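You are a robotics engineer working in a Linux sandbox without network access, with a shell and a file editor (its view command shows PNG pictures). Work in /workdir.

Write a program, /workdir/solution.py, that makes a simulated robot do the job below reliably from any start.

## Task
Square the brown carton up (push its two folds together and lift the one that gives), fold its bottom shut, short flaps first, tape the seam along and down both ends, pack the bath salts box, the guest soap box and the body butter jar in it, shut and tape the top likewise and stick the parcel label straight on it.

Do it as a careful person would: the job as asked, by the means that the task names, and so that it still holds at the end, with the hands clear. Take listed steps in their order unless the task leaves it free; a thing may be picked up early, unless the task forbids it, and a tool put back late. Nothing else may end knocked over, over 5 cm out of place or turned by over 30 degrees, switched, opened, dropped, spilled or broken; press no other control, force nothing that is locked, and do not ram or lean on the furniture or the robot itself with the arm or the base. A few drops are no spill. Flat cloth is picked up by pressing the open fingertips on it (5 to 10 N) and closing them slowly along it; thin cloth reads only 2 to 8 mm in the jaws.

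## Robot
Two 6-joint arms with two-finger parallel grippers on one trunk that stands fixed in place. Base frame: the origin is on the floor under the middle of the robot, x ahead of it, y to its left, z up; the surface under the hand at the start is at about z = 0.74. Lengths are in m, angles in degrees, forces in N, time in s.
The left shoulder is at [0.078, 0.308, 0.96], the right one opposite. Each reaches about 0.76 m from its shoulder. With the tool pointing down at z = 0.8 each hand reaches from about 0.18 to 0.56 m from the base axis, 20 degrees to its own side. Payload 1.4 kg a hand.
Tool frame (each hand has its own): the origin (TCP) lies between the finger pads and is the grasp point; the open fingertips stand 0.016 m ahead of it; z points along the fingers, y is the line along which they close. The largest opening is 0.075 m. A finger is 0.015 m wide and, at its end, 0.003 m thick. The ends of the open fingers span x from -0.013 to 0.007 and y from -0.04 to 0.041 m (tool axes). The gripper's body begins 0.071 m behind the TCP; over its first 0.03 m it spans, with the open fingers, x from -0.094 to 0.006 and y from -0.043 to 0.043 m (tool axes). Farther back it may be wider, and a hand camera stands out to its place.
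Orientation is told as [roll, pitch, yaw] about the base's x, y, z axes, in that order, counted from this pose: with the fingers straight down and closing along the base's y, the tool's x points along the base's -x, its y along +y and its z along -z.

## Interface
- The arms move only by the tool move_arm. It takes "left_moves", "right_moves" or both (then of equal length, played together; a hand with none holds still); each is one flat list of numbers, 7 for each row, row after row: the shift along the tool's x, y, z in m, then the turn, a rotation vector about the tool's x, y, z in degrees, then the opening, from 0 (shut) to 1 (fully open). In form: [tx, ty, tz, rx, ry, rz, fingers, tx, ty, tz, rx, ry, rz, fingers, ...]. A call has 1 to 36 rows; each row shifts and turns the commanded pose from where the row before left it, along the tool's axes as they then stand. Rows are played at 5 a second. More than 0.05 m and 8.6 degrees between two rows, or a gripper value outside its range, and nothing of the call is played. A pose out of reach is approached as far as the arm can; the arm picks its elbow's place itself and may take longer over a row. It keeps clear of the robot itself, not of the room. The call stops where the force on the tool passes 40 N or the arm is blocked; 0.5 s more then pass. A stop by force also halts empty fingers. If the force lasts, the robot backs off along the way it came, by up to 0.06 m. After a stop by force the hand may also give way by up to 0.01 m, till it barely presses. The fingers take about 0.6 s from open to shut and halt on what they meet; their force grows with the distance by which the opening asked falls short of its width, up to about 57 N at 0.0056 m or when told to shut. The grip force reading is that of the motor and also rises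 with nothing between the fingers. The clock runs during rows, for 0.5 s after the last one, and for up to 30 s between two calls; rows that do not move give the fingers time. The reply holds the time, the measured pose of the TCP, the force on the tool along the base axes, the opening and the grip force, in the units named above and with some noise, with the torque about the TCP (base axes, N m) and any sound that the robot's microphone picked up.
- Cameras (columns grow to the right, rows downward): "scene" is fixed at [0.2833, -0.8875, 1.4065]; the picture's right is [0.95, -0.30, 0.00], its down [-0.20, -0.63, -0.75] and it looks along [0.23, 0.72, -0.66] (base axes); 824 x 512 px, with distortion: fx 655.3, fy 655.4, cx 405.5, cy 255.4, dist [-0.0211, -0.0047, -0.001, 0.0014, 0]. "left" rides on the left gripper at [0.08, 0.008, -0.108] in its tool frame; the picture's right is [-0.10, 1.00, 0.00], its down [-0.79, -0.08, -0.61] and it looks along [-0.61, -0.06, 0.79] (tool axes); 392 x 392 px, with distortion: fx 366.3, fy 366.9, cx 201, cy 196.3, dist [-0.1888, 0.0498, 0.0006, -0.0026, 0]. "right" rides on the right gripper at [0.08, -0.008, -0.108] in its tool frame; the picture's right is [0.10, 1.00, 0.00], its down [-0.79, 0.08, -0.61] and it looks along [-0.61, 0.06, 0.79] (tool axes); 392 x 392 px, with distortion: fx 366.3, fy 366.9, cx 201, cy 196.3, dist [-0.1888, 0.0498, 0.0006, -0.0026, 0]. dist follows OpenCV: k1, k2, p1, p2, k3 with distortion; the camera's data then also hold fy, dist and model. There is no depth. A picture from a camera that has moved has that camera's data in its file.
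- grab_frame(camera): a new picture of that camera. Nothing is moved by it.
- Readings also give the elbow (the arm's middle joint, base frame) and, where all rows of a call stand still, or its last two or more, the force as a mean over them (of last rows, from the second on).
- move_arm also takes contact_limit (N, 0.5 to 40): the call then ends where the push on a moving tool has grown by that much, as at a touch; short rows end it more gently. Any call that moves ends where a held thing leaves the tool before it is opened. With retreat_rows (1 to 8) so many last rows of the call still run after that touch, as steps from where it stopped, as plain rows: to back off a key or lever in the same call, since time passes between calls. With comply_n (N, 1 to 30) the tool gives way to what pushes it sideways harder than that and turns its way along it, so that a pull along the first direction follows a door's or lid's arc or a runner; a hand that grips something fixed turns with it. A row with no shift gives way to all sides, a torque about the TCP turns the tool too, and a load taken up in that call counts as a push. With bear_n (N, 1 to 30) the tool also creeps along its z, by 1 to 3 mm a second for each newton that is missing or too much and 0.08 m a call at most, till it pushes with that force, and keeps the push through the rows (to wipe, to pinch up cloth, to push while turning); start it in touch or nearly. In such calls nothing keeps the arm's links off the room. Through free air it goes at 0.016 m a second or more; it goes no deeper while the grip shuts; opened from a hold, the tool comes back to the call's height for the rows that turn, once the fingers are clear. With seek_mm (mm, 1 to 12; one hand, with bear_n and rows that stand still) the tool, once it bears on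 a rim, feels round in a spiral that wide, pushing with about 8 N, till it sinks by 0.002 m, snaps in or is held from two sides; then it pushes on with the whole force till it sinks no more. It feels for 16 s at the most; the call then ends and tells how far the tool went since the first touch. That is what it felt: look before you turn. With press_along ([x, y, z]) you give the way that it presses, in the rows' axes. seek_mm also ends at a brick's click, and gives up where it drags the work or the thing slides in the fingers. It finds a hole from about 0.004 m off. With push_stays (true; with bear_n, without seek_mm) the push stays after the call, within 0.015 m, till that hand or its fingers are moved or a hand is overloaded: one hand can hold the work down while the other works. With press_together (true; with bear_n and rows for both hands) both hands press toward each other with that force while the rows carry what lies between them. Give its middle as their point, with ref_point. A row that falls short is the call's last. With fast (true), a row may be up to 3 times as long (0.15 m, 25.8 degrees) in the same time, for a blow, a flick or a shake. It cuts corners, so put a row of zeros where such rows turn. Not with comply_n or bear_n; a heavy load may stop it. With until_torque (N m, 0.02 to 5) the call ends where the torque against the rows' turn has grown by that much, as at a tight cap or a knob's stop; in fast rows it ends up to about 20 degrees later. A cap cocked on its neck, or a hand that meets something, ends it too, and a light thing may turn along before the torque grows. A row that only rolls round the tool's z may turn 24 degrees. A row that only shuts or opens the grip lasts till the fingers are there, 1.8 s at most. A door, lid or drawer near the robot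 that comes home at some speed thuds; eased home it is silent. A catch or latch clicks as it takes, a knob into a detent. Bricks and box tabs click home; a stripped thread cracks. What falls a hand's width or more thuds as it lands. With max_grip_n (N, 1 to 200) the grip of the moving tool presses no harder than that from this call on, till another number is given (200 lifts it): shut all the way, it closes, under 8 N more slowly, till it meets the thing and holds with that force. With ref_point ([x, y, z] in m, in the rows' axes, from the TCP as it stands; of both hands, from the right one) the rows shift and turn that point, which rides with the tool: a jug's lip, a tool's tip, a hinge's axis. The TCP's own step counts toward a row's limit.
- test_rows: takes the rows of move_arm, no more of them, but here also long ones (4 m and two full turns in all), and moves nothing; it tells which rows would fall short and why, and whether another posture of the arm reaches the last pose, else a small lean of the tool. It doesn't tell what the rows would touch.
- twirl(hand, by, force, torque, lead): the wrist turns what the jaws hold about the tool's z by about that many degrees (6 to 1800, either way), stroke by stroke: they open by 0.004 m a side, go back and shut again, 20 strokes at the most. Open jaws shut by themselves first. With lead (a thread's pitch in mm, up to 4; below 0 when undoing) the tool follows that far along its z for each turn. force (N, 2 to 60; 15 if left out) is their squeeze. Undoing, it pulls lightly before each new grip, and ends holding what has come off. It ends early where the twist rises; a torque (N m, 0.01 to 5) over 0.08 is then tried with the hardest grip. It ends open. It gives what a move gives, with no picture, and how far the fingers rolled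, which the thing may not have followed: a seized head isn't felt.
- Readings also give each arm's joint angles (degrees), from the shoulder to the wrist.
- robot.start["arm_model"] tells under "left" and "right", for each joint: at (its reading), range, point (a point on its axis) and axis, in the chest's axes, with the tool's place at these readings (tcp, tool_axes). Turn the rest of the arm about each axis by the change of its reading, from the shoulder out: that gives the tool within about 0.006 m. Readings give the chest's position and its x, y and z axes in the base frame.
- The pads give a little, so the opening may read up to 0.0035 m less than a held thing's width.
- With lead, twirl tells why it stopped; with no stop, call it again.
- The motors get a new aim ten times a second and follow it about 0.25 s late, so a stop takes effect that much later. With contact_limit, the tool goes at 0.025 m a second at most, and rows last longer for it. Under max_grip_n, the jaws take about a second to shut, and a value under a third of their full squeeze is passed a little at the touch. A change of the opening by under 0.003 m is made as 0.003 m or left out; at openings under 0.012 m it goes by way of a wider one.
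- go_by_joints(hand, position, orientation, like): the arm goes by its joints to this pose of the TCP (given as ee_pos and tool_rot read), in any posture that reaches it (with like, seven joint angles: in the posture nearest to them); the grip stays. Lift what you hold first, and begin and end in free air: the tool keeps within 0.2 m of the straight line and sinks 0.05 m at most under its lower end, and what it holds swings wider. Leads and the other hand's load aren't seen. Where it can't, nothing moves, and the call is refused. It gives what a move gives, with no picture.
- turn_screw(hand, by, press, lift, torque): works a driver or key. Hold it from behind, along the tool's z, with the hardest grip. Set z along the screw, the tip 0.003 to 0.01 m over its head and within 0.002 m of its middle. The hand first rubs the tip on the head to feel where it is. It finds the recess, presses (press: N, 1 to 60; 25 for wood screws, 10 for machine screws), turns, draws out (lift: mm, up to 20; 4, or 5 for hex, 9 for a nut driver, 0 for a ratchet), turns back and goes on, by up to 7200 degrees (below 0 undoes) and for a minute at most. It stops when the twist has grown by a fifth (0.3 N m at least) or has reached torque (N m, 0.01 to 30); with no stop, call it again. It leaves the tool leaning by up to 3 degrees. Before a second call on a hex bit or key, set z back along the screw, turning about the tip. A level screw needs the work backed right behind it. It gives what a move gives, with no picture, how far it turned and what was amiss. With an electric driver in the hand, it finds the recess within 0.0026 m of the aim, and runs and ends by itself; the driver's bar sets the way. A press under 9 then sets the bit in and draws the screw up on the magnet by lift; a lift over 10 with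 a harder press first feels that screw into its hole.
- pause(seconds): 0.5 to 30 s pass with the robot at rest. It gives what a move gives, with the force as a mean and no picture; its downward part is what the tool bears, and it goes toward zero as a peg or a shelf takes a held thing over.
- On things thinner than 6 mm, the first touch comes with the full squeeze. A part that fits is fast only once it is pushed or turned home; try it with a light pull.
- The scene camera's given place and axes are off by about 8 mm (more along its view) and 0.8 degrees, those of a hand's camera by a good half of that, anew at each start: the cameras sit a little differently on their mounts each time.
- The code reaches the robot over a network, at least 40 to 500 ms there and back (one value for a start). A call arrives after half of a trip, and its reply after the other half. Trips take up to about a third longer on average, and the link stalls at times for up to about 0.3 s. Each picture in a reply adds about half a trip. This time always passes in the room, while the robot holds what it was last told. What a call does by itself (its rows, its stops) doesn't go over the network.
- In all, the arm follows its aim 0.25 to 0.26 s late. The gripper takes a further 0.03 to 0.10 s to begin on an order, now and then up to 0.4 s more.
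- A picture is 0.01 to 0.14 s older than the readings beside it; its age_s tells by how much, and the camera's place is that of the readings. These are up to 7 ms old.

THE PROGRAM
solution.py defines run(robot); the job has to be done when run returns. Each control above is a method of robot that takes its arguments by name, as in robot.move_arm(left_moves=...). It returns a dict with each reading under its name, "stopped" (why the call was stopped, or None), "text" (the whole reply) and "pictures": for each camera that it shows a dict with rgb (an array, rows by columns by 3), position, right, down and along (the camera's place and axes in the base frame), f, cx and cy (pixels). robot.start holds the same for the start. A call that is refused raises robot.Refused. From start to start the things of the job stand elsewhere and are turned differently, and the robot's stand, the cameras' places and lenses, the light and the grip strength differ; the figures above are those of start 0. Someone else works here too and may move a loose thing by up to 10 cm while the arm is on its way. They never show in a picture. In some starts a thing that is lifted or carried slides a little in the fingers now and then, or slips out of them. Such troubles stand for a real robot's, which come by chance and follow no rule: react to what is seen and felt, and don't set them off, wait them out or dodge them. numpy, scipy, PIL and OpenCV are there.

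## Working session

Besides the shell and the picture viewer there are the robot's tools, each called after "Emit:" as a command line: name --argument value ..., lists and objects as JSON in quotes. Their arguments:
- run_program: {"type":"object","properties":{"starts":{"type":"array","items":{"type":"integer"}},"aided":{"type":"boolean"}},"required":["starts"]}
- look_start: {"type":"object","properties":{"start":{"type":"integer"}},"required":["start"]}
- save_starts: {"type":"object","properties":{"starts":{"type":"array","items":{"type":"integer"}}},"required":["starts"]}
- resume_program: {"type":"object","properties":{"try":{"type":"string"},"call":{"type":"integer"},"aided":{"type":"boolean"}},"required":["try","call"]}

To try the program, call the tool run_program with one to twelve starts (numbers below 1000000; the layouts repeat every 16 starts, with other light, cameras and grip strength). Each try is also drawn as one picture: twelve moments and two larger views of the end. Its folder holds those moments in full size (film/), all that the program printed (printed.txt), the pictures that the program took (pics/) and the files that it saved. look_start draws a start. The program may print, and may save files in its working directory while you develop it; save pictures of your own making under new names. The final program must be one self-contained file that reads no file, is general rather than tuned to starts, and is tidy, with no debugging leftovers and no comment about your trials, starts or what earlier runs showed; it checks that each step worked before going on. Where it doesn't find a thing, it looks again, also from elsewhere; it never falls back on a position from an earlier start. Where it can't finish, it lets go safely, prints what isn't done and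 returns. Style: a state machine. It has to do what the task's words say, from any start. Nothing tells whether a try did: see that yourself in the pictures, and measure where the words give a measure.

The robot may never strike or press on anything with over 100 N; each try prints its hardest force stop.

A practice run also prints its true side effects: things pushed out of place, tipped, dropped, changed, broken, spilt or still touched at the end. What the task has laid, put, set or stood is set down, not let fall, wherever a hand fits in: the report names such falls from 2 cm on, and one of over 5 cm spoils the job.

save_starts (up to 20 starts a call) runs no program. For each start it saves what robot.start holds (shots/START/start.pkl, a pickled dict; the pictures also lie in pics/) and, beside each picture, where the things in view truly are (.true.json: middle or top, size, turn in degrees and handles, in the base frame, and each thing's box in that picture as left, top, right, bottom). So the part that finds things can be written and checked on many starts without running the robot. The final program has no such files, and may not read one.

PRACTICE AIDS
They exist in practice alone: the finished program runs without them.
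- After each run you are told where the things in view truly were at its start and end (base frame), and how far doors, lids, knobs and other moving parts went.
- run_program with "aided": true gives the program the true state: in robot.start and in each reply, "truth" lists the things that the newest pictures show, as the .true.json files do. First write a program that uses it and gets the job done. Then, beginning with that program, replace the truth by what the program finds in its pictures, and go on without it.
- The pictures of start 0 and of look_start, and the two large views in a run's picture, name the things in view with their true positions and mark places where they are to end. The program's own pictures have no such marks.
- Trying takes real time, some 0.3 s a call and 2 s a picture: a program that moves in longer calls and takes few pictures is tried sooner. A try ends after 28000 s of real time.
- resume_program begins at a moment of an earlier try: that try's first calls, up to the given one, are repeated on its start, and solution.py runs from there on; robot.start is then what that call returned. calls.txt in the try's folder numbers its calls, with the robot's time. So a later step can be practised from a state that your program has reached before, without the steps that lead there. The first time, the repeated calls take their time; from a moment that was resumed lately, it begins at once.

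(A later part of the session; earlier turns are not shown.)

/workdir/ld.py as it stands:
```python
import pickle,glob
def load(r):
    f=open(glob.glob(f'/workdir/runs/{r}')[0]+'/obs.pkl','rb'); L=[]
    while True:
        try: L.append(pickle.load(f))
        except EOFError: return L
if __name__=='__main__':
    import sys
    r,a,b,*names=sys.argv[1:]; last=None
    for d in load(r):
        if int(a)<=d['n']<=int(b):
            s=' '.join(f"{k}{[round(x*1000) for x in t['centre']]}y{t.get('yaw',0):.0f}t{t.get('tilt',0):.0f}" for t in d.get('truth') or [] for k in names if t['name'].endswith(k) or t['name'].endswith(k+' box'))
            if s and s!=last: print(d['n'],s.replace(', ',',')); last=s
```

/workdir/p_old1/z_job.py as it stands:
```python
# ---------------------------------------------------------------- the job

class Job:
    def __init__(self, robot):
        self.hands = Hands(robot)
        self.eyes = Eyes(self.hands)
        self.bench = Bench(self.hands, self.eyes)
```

```bash
cd /workdir; grep -v "^#\|roller" runs/115_start15/log.txt | cut -c1-110; python3 ld.py 115_start15 228 500 gun | awk '{print $1,$2}' | sed 's/gun//' | tr '\n' ' '
```

```text
SEE gun 0 (0,-1,0) [0.99 1.  ] miss(4,0,0) tilt0
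ease 0.009428197462694108 [  0.3488  -0.5749 -30.    ]
CONFIRM gun (0,4,-1) [0.79 1.  ] miss(3,4,-1) tilt0
gunwidth 0.0218
SEE gun 0 (-18,-62,36) [0.86 0.93] miss(4,-2,0) tilt0
SEEN [ 0.3305 -0.6373  5.811 ] 0
ease 0.011929573234275945 [ 0.3568 -0.6719 15.    ]
CONFIRM gun (1,5,-2) [0.74 1.  ] miss(5,3,-1) tilt0
gunwidth 0.0218
SEE gun 2 (-11,12,-5) [0.49 0.69] miss(-8,-3,0) tilt90
SEE gun 2 (0,13,-5) [0.74 0.74] miss(3,-2,0) tilt90
SEEN [ 0.3571 -0.6593 10.4249] 2
ease 0.010547907185766103 [ 0.3568 -0.6719 15.    ]
gunwidth 0.0449
PRINT t_x: the gun's handle is not between the fingers
== recover 284 t=600
== judge 286 t=604
CARTON legs(481,-214,-97,90)(47,87,44,88) 547 0.76 miss(3,1,0,0)(2,0,1,1)
== tape 292 t=614
SEE gun 2 (-3,5,-2) [0.75 0.95] miss(0,0,0) tilt90
relay_gun 2 10 (0,-22,0) (349,-575,-30)
gunwidth 0.0449
PRINT tape: the gun's handle is not between the fingers
== recover 303 t=646
HALT
231 [541,-620,769]y0t0 244 [541,-619,769]y0t0 245 [547,-625,827]y0t2 246 [431,-609,874]y-26t76 247 [430,-607,874]y-26t77 248 [430,-607,872]y-26t77 249 [430,-607,818]y-27t77 250 [432,-645,798]y-17t81 252 [420,-607,770]y7t1 253 [423,-608,769]y6t0 264 [424,-608,769]y6t0 265 [427,-607,769]y6t0 266 [432,-612,825]y6t1 267 [460,-647,863]y10t74 268 [457,-649,866]y9t75 269 [453,-647,857]y9t75 270 [452,-644,795]y9t74 271 [451,-639,788]y11t90 284 [451,-637,788]y10t90 285 [451,-637,787]y10t90 302 [450,-633,788]y9t91 
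```

```bash
cd /workdir && ls && wc -l p/*.py && cat mk.sh && cat /tmp/t.py
```

```text
__pycache__
b.sh
crop.py
dry.py
dry1.py
ed.py
exp
fork.sh
hl.sh
last.sh
ld.py
lg.sh
lib0.py
lib1.py
mk.sh
mont.py
p
p_old1
pc.py
pics
roll.sh
runs
seg.sh
shots
sm.sh
solution.py
src
st.sh
start0
tools.py
v
    77 p/a_geometry.py
   180 p/b_kinematics.py
   258 p/c_motion.py
   249 p/d_vision.py
   123 p/dev.py
   197 p/e_things.py
   212 p/f_eyes.py
   168 p/g_survey.py
   178 p/h_square.py
   219 p/i_flaps.py
   183 p/j_tape.py
   139 p/k_pack.py
   107 p/l_label.py
   223 p/z_job.py
  2513 total
#!/bin/bash
# mk.sh [-m "mark1.pkl mark2.pkl"] extra files : dev build of solution.py from p/[a-z]_*.py
cd /workdir; H="MARK=None"
if [ "$1" = -m ]; then H="MARK='$(python3 -c "
import pickle,sys
M=[pickle.load(open(f,'rb')) for f in sys.argv[1:]]; print(*[(f.split('/')[-2],m['n']) for f,m in zip(sys.argv[1:],M)],file=sys.stderr); print(pickle.dumps(M).hex())" $2)'"; shift; shift; fi
cat p/[a-z]_*.py p/dev.py > lib1.py
(cat lib1.py; echo "$H"; echo "$*") > solution.py; python3 -m py_compile solution.py
def t_x(self):
    b=self.bench; h=self.hands
    b.see('gun'); b.homes['gun']=b.places['gun']; S=STANCES['gun']; self.gun_touched=True
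    def tip(turn,up=0):
        place,st=b.places['gun'],b.stances['gun']; opts=[]
        for side,slant in itertools.product((False,True),range(-18,53,10)):
            g=gun_grip(side,slant,st); e=min(gun_ease(b,place,S[st],g),.015)
            opts+=[(min(e,gun_ease(b,r,turn,g)+up)-1e-4*abs(slant-22)-2e-5*abs(r[2]-20),g,r) for r in gun_rest(b,range(-30,106,15))]
        e,g,r=max(opts,key=lambda o:o[0]); log('ease',e,r)
        pick_gun(b,g); b.grip=(g[0]+up*turn[2],g[1]); put_gun(b,r,turn); b.see('gun'); log('SEEN',b.places['gun'],b.stances['gun'])
    tip(rot([-10,0,0])@S[3],.035)
    while b.stances['gun']: fetch_gun(b,True); b.see('gun')
    tip(rot([15,0,0])@S[2])
    if b.stances['gun']==2: tip(rot([-50,0,0])@S[2])
    return self.tape
Job.t_x=t_x; FIRST='t_x'; STOP=('spin',); TROUBLES=1
```

```bash
cd /workdir && cat p/j_tape.py p/z_job.py
```

```text
# ---------------------------------------------------------------- taping

GUN_BALLS = np.array([(0.11, 0.015, 0, 0.05), (*HUB, 0.06), (0.18, -0.015, 0, 0.03), (*ROLLER, 0.028), (-0.05, 0, 0, 0.022)])
GUN_WEIGHT, ROLLER_PRESS = 6.0, 8.0
TIPPED = [rot([angle, 0, 0]) @ STANCES['gun'][stance] for angle, stance in ((0, 0), (-15, 2), (50, 2), (-50, 3))]
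SPIN = -15


def gun_grip(backward, slant=22, stance=0):
    """The tool's pose in the gun's axes. Only with the camera toward the roller (backward) can the wrist hold the gun upright."""
    axes = STANCES['gun'][stance]
    return [0.025 if stance else 0.04, 0, 0] - 0.003 * axes[2], axes.T @ aim([sind(slant), 0, -cosd(slant)], x=[1 if backward else -1, 0, 0])


def handle_width(grip):
    return np.abs(grip[1][:, 1]) @ [0, 0.022, 0.036]


def on_gun(place, turn, grip, height=0.0, gap=None):
    """The hand's pose with this grip on the gun as it rests at the place, turned like this; with a gap the fingers are open."""
    axes = rot(place[2] * UP) @ turn
    return (on_table(place, resting_height('gun', turn) + height) + axes @ grip[0], axes @ grip[1],
            (handle_width(grip) + gap) / 0.075 if gap else 0.0)


def gun_ease(bench, place, turn, grip):
    """The margin with which the hand comes to this grip."""
    p, R, opening = on_gun(place, turn, grip, 0, 0.03)
    body = BODIES['gun'].moved(resting_height('gun', turn) * UP, turn).moved(on_table(place), rot(place[2] * UP))
    hand = hand_balls(opening) + [0, 0, 0, -0.004]
    return bench.hands.right.margin(p + np.outer((0, 0.08), UP), R, hand, bench.boxes('gun') + body.solids).min()


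def pick_gun(bench, grip):
    hands, right, place, turn = bench.hands, bench.hands.right, bench.places['gun'], STANCES['gun'][bench.stances['gun']]
    hands.travel(right, [on_gun(place, turn, grip, height, 0.03) for height in (0.09, 0.05)], bench.boxes())
    hands.settle(right)
    bench.confirm('gun', right)
    hands.move(right=on_gun(place, turn, grip, 0, 0.03), step=0.015)
    hands.move(right=on_gun(place, turn, grip), max_grip_n=200)
    log('gunwidth', right.width)
    if abs(right.width - handle_width(grip)) > 0.005:
        bench.fallen.add('gun')
        raise Trouble("the gun's handle is not between the fingers")
    right.load = np.column_stack([(GUN_BALLS[:, :3] - grip[0]) @ grip[1], GUN_BALLS[:, 3]])
    right.weight, right.holds, bench.grip = GUN_WEIGHT, ('gun', bench.places.pop('gun')), grip
    hands.move(right=on_gun(place, turn, grip, 0.06), step=0.015)


def put_gun(bench, place, turn=TIPPED[0]):
    hands, right, grip = bench.hands, bench.hands.right, bench.grip
    hands.travel(right, [on_gun(place, turn, grip, 0.06)], bench.boxes())
    hands.settle(right)
    hands.move(right=[on_gun(place, turn, grip, height) for height in (0.02, 0.002)], step=0.008)
    right.load, right.weight, right.holds = right.load[:0], 0.0, None
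    bench.places['gun'], bench.stances['gun'], bench.grip = place, 0, None
    if turn[2, 2] < 0.99:
        bench.fallen.add('gun')
    p, R, opening = on_gun(place, turn, grip, 0, 0.03)
    hands.move(right=[(p, R, 0.0)] * 2 + [(p, R, opening)] * 3 + [(p - 0.05 * R[:, 2] + lift * UP, R, opening) for lift in (0, 0.045)])


def gun_rest(bench, yaws=None):
    """The place next to its own where the gun can be taken with the camera toward the roller; or one for each of these yaws."""
    home = bench.homes['gun']
    middle = on_table(home) + rot(home[2] * UP) @ HUB
    middle[0] = max(min(middle[0] - 0.02, 0.47), bench.homes['tray'][0] - 0.04)
    places = [np.array([*(middle - rot(yaw * UP) @ HUB)[:2], yaw]) for yaw in yaws or range(0, 61, 3)]
    return places if yaws else min(places, key=lambda place: 0.1 * abs(place[2] - home[2]) + sum(
        bench.hands.right.lacks(*on_gun(place + [0, 0, -4], TIPPED[0], gun_grip(True), height)[:2], hand_balls(0.7, False), []).sum()
        for height in (0, 0.09)))


def fetch_gun(bench, backward):
    """Take the gun with this grip. If it does not lie right for that, lay it anew, or tip it toward its proper side: then False."""
    place, stance = bench.places['gun'], bench.stances['gun']
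    turn, tipped = STANCES['gun'][stance], TIPPED[stance]
    least = -0.01 if norm((place - gun_rest(bench)) * [1, 1, 0.003]) < 0.025 else 0.008
    if not stance and gun_ease(bench, place, turn, gun_grip(backward)) > least:
        pick_gun(bench, gun_grip(backward))
        return True
    options, rests = [], gun_rest(bench, range(-30, 106, 15)) if stance else [gun_rest(bench)]
    for side, slant in itertools.product((False, True), range(-38, 53, 10)):
        grip = gun_grip(side, slant, stance)
        ease = min(gun_ease(bench, place, turn, grip), 0.015)
        options += [(min(ease, gun_ease(bench, rest, tipped, grip)) - 1e-4 * abs(slant - 22) - 2e-5 * abs(rest[2] - 20), grip, rest)
                    for rest in rests if ease > -0.005]
    ease, grip, rest = max(options, key=lambda option: option[0], default=(-1, None, None))
    log('relay_gun', stance, round(ease * 1000), grip and I(rotvec(DOWN @ turn @ grip[1])), grip and I(rest * [1000, 1000, 1]))
    if ease < -0.01:
        raise Trouble('the gun is out of reach')
    pick_gun(bench, grip)
    put_gun(bench, rest, tipped)
    return False


def at_seam(bench, along, height, lean, force=np.zeros(3), aside=0.0):
    """The hand's pose with the gun's roller at this place in the seam's plane, pushing with this force."""
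    carton, (p, R) = bench.carton, bench.grip
    axes = aim(-carton.v, x=-sind(lean) * carton.u - cosd(lean) * UP)
    pose = carton.rim + along * carton.u + aside * carton.v + height * UP + axes @ (p - ROLLER), axes @ R, 0.0
    return bench.hands.right.pressing(pose, force, (ROLLER - p) @ R)


def bring_gun(bench):
    bench.hands.travel(bench.hands.right, [at_seam(bench, 0.19, 0.0, 40)], bench.boxes())
    bench.hands.settle(bench.hands.right)


def lay_strip(bench):
    """Roll the tape up the right end, over the edge and along the seam past its middle; there the blade cuts it.

    The soft wrist makes the roller jump as it passes the edge, so it is eased over and then brought back to the edge.
    """
    hands, right, carton = bench.hands, bench.hands.right, bench.carton
    wall, top, low = LONG / 2 + CARD + ROLLER_RADIUS, CARD / 2 + ROLLER_RADIUS, -0.05 if carton.lower else -0.06
    offset = np.zeros(2)

    def roll(along, height, lean, push=0.0, press=0.0):
        """Gives where the roller has got to."""
        hands.move(right=at_seam(bench, along + offset[0], height, lean, -push * carton.u - press * UP, offset[1]), step=0.007, turn=4)
        roller = (right.tip((ROLLER - bench.grip[0]) @ bench.grip[1]) - carton.rim) @ carton.axes
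        offset[1] -= 0.5 * roller[1] * (max(push, press) > 5)
        log('   roller', I(roller * 1000), true_roller(bench), round(press, 1))
        return roller

    hands.move(right=[at_seam(bench, wall + gap, low, 45) for gap in (0.04, 0.015)], step=0.02)
    hands.settle(right)
    offset[0] = np.clip(roll(wall, low, 45, 6.5)[0] - wall, -0.012, 0.012)
    for height in (-0.035, -0.015):
        roll(wall, height, 44, 6)
    for height in np.arange(-0.004, 0.025, 0.004):
        passed = wall + offset[0] - roll(wall, height, 42, 4.5)[0]
        if passed > 0.014:
            break
    if passed < 0.005:
        raise Trouble('the roller does not pass the edge')
    roll(0.108, top, 38, 0, 2)
    press = 7
    for along, lean in ((0.108, 32), (0.1, 28), (0.08, 25), (0.04, 22), (0, 20), (-0.04, 20)):
        if roll(along, top, lean, along < 0.1, press)[2] < top - 0.012:
            raise Trouble('the roller has slipped off the edge')
        press = np.clip(press + 0.7 * (ROLLER_PRESS - GUN_WEIGHT - right.force[2]), 7, 14)
    hands.move(right=[at_seam(bench, along, top + height, lean) for along, height, lean in
                      ((-0.045, 0.012, 35), (-0.05, 0.035, 55), (-0.04, 0.1, 45))], step=0.012, turn=5)
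    bench.carton = Carton(*carton.place[:2], carton.yaw, 90, [90] * 4, carton.lower)


def let_go(bench):
    left = bench.hands.left
    bench.hands.move(left.backed(0.03 * UP - 0.01 * bench.carton.u, 0.09 * UP - 0.05 * bench.carton.u))


def spin(bench, place):
    """Two fingertips on opposite walls, at opposite ends, turn the shut carton clockwise: half a turn takes two goes."""
    hands, carton, boxes = bench.hands, bench.carton, bench.boxes('carton')
    left, right, bulk = hands.left, hands.right, carton.bulk()
    crosswise = abs(wrap(carton.yaw, 180)) > 55
    length, width = (LONG / 2, SHORT / 2) if crosswise else (SHORT / 2, LONG / 2)
    start = 90 + wrap(carton.yaw + 90 * crosswise, 180)
    turn = SPIN * crosswise - start

    def tip(arm, share, gap, lift=0.0):
        middle, yaw = carton.rim + share * (on_table(place) - carton.place), start + share * turn
        point = middle + arm.side * ((length - 0.028) * heading(yaw) + (width + CARD + gap) * heading(yaw + 90))
        body = Box(bulk.centre + middle - carton.rim, rot(share * turn * UP) @ bulk.axes, bulk.half)
        if arm is right:
            wish, offset, other = aim(-UP, x=heading(yaw + 90)), FLAT_SIDE, None
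        else:
            wish, offset = aim(heading(yaw / 3 - 68) - 0.8 * UP, x=-UP), TIP
            other = right.balls(tip(right, share, gap, lift * share))
        return arm.fit([point + (lift - 0.025) * UP], wish, offset, boxes=boxes + [body], other=other, gap=0.008)[0]

    for arm in (right, left):
        hands.travel(arm, [tip(arm, 0, 0.025, 0.06)], bench.boxes())
    bench.confirm_carton(left, right)
    hands.move(tip(left, 0, 0.018), tip(right, 0, 0.018))
    hands.settle(left, right)
    hands.move(*([tip(arm, share, 0) for share in np.linspace(0, 1, 10)] for arm in (left, right)), step=0.012)
    hands.move(*([tip(arm, 1, 0.018), tip(arm, 1, 0.03, 0.07)] for arm in (left, right)), step=0.02)
    bench.carton = Carton(*place, wrap(carton.yaw + turn + 60, 180) - 60, 90, carton.flaps, carton.lower)


# ---------------------------------------------------------------- the job

PATIENCE = 10
TASKS = {'bottom': 'shutting and taping the bottom', 'top': 'shutting and taping the top', 'gun': 'putting the tape gun back',
         'label': 'sticking the label on'}


class Job:
    """A state machine. Each state does one step; `judge` then looks at what came of it and chooses the next."""

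    def __init__(self, robot):
        self.hands = Hands(robot)
        self.eyes = Eyes(self.hands)
        self.bench = Bench(self.hands, self.eyes)
        self.arms = (self.hands.left, self.hands.right)
        self.to_pack = ['jar', 'soap', 'salts']
        self.undone = list(TASKS)
        self.gun_touched, self.last_step, self.goal, self.more_room = False, None, None, 0.0
        self.tries = collections.Counter()

    def run(self, state):
        while state:
            attempt = (state.__name__, len(self.undone), len(self.to_pack))
            self.tries[attempt] += 1
            if state != self.judge and self.tries[attempt] > PATIENCE:
                state = self.give_up
            if state not in (self.judge, self.recover, self.shift):
                self.last_step = state
            try:
                state = state()
            except (Trouble, ValueError, self.hands.robot.Refused) as trouble:
                print(state.__name__ + ':', trouble)
                state = None if state == self.give_up else self.recover

    def survey(self):
        self.bench.survey()
        return self.square

    def judge(self):
        for arm in self.arms:
            arm.idle = True
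        carton = self.bench.see_carton()
        if carton.lying:
            return self.turn_over if carton.lower else self.square if carton.skew < 72 else self.stand
        if carton.lower and self.to_pack:
            return self.shift if self.misplaced(self.packing_place(), 0.04, 12) else self.pack
        if carton.shut:
            return self.judge_tape(carton)
        near_flap, right_flap, far_flap, left_flap = carton.flaps
        if self.misplaced(self.bench.work_place(0.155), 0.02 if far_flap < 30 else 0.04, 8):
            return self.shift
        if far_flap < 30:
            if min(left_flap, right_flap) >= 42:
                return self.far_flap
            crooked = max(near_flap, far_flap) > (1 if self.last_step == self.short_flaps else 4)
            return self.spread if crooked and self.last_step != self.spread else self.short_flaps
        return self.near_flap if near_flap < 30 else self.tape

    def judge_tape(self, carton):
        """Each strip covers the right end and half of the seam."""
        bench, half = self.bench, dots(np.linspace(0.006, 0.114, 13), [0], 0.003)
        if abs(wrap(carton.yaw + 90, 180)) > 35:
            return self.spin
        if self.misplaced(bench.work_place(0.18), 0.07, 12):
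            return self.shift
        views = bench.views + ([] if tape_share(bench.views, carton, END_TAPE) > 0.8 else bench.see_right_end())
        log('TAPED', *(round(tape_share(views, carton, points), 2) for points in (half, half * [-1, 1, 1], END_TAPE)))
        if tape_share(views, carton, half) < 0.95 or tape_share(views, carton, END_TAPE) < 0.8:
            return self.tape
        if tape_share(views, carton, half * [-1, 1, 1]) < 0.6:
            return self.spin
        side = 'top' if carton.lower else 'bottom'
        if side in self.undone:
            self.undone.remove(side)
        return self.turn_over if side == 'bottom' else self.return_gun if 'gun' in self.undone else self.label

    def misplaced(self, place, distance, angle):
        self.goal, carton = place, self.bench.carton
        return norm(carton.place[:2] - place) > distance or abs(wrap(carton.yaw + 90, 180)) > angle

    def packing_place(self):
        return self.bench.work_place(max(0.18, self.bench.work_place(0)[1] + 0.23) + self.more_room)

    def square(self):
        square_up(self.bench)
        return self.judge

    def stand(self):
        stand_up(self.bench)
        return self.judge

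    def shift(self):
        carton = self.bench.carton
        (shift if carton.lower or carton.flaps[0] > 30 else drag)(self.bench, self.goal)
        return self.judge

    def spread(self):
        for flap in (2, 0):
            if self.bench.carton.flaps[flap] > 1:
                spread(self.bench, flap)
        return self.judge

    def short_flaps(self):
        crease_short_flaps(self.bench)
        return self.judge

    def far_flap(self):
        fold_far_flap(self.bench)
        return self.judge

    def near_flap(self):
        turn_flat(self.bench, 0)
        return self.judge

    def tape(self):
        bench = self.bench
        bench.see('gun')
        if not self.gun_touched:
            bench.homes['gun'], self.gun_touched = bench.places['gun'], True
        if not fetch_gun(bench, backward=True):
            return self.tape
        bring_gun(bench)
        hold_shut(bench)
        lay_strip(bench)
        let_go(bench)
        put_gun(bench, gun_rest(bench))
        return self.judge

    def spin(self):
        spin(self.bench, self.bench.work_place(0.18))
        return self.judge

    def turn_over(self):
        turn_over(self.bench, self.packing_place())
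        return self.judge

    def pack(self):
        """An item counts as packed once it is seen in the carton, or was let go there and shows nowhere else."""
        bench, name = self.bench, self.to_pack[0]
        try:
            bench.see(name)
        except NotFound:
            if not bench.carton.surrounds(bench.places[name]):
                raise
        if bench.carton.surrounds(bench.places[name]):
            del bench.places[self.to_pack.pop(0)]
            return self.judge
        if pack(bench, name):
            return self.pack
        self.to_pack.append(self.to_pack.pop(0))
        self.more_room = min(self.more_room + 0.05, 0.1)
        return self.judge

    def return_gun(self):
        bench = self.bench
        bench.see('gun')
        miss = bench.places['gun'] - bench.homes['gun']
        if norm(miss[:2]) < 0.02 and abs(wrap(miss[2])) < 10 and not bench.stances['gun']:
            self.undone.remove('gun')
            return self.judge
        if fetch_gun(bench, backward=False):
            put_gun(bench, bench.homes['gun'])
        return self.return_gun

    def label(self):
        if not self.hands.left.holds:
            self.bench.see('label')
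            take_label(self.bench)
        lay_label(self.bench)
        return self.press_label

    def press_label(self):
        for arm in self.arms:
            arm.idle = True
        self.bench.see_carton()
        press_label(self.bench)
        self.undone.remove('label')
        return self.finish

    def finish(self):
        for arm in self.arms:
            self.hands.park(arm, self.bench.boxes())

    def give_up(self):
        """Lower what is still held till it touches, let go and get clear."""
        print('Not done:', ', '.join([TASKS[task] for task in self.undone] + ['packing the ' + name for name in self.to_pack]))
        for arm in self.arms:
            if arm.holds:
                arm.restart()
                with contextlib.suppress(Trouble):
                    self.hands.go(arm, arm.backed((TABLE - arm.tip()[2]) * UP), step=0.01, contact_limit=12)
            if not arm.idle:
                self.hands.draw_back(arm, TABLE + 0.3)
        self.finish()

    def recover(self):
        """Put back what the hands still hold, and draw them back."""
        bench = self.bench
        for arm in self.arms:
            if arm.holds and arm.holds[0] != 'label' and not self.hands.still_holds(arm):
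                name, place = arm.holds[:2]
                bench.places[name], arm.holds = np.array([*arm.p[:2], place[2]]), None
                bench.fallen.add(name)
            if not arm.holds and not arm.idle:
                self.hands.draw_back(arm, bench.carton.rim[2] + 0.11 if bench.carton else TABLE)
        for arm in self.arms:
            if arm.holds:
                name, place, *pose = arm.holds
                arm.restart()
                self.hands.go(arm, arm.backed(0.02 * UP, 0.1 * UP), step=0.02)
                if name == 'gun':
                    put_gun(bench, place, STANCES[name][bench.stances[name]])
                elif name == 'label':
                    return self.label
                else:
                    bench.places[name] = place
                    set_down(bench, arm, name, [raised(pose[0], height) for height in (0.06, 0.015, 0)])
        return self.judge if bench.carton else self.survey


def run(robot):
    job = Job(robot)
    job.run(job.survey)
```

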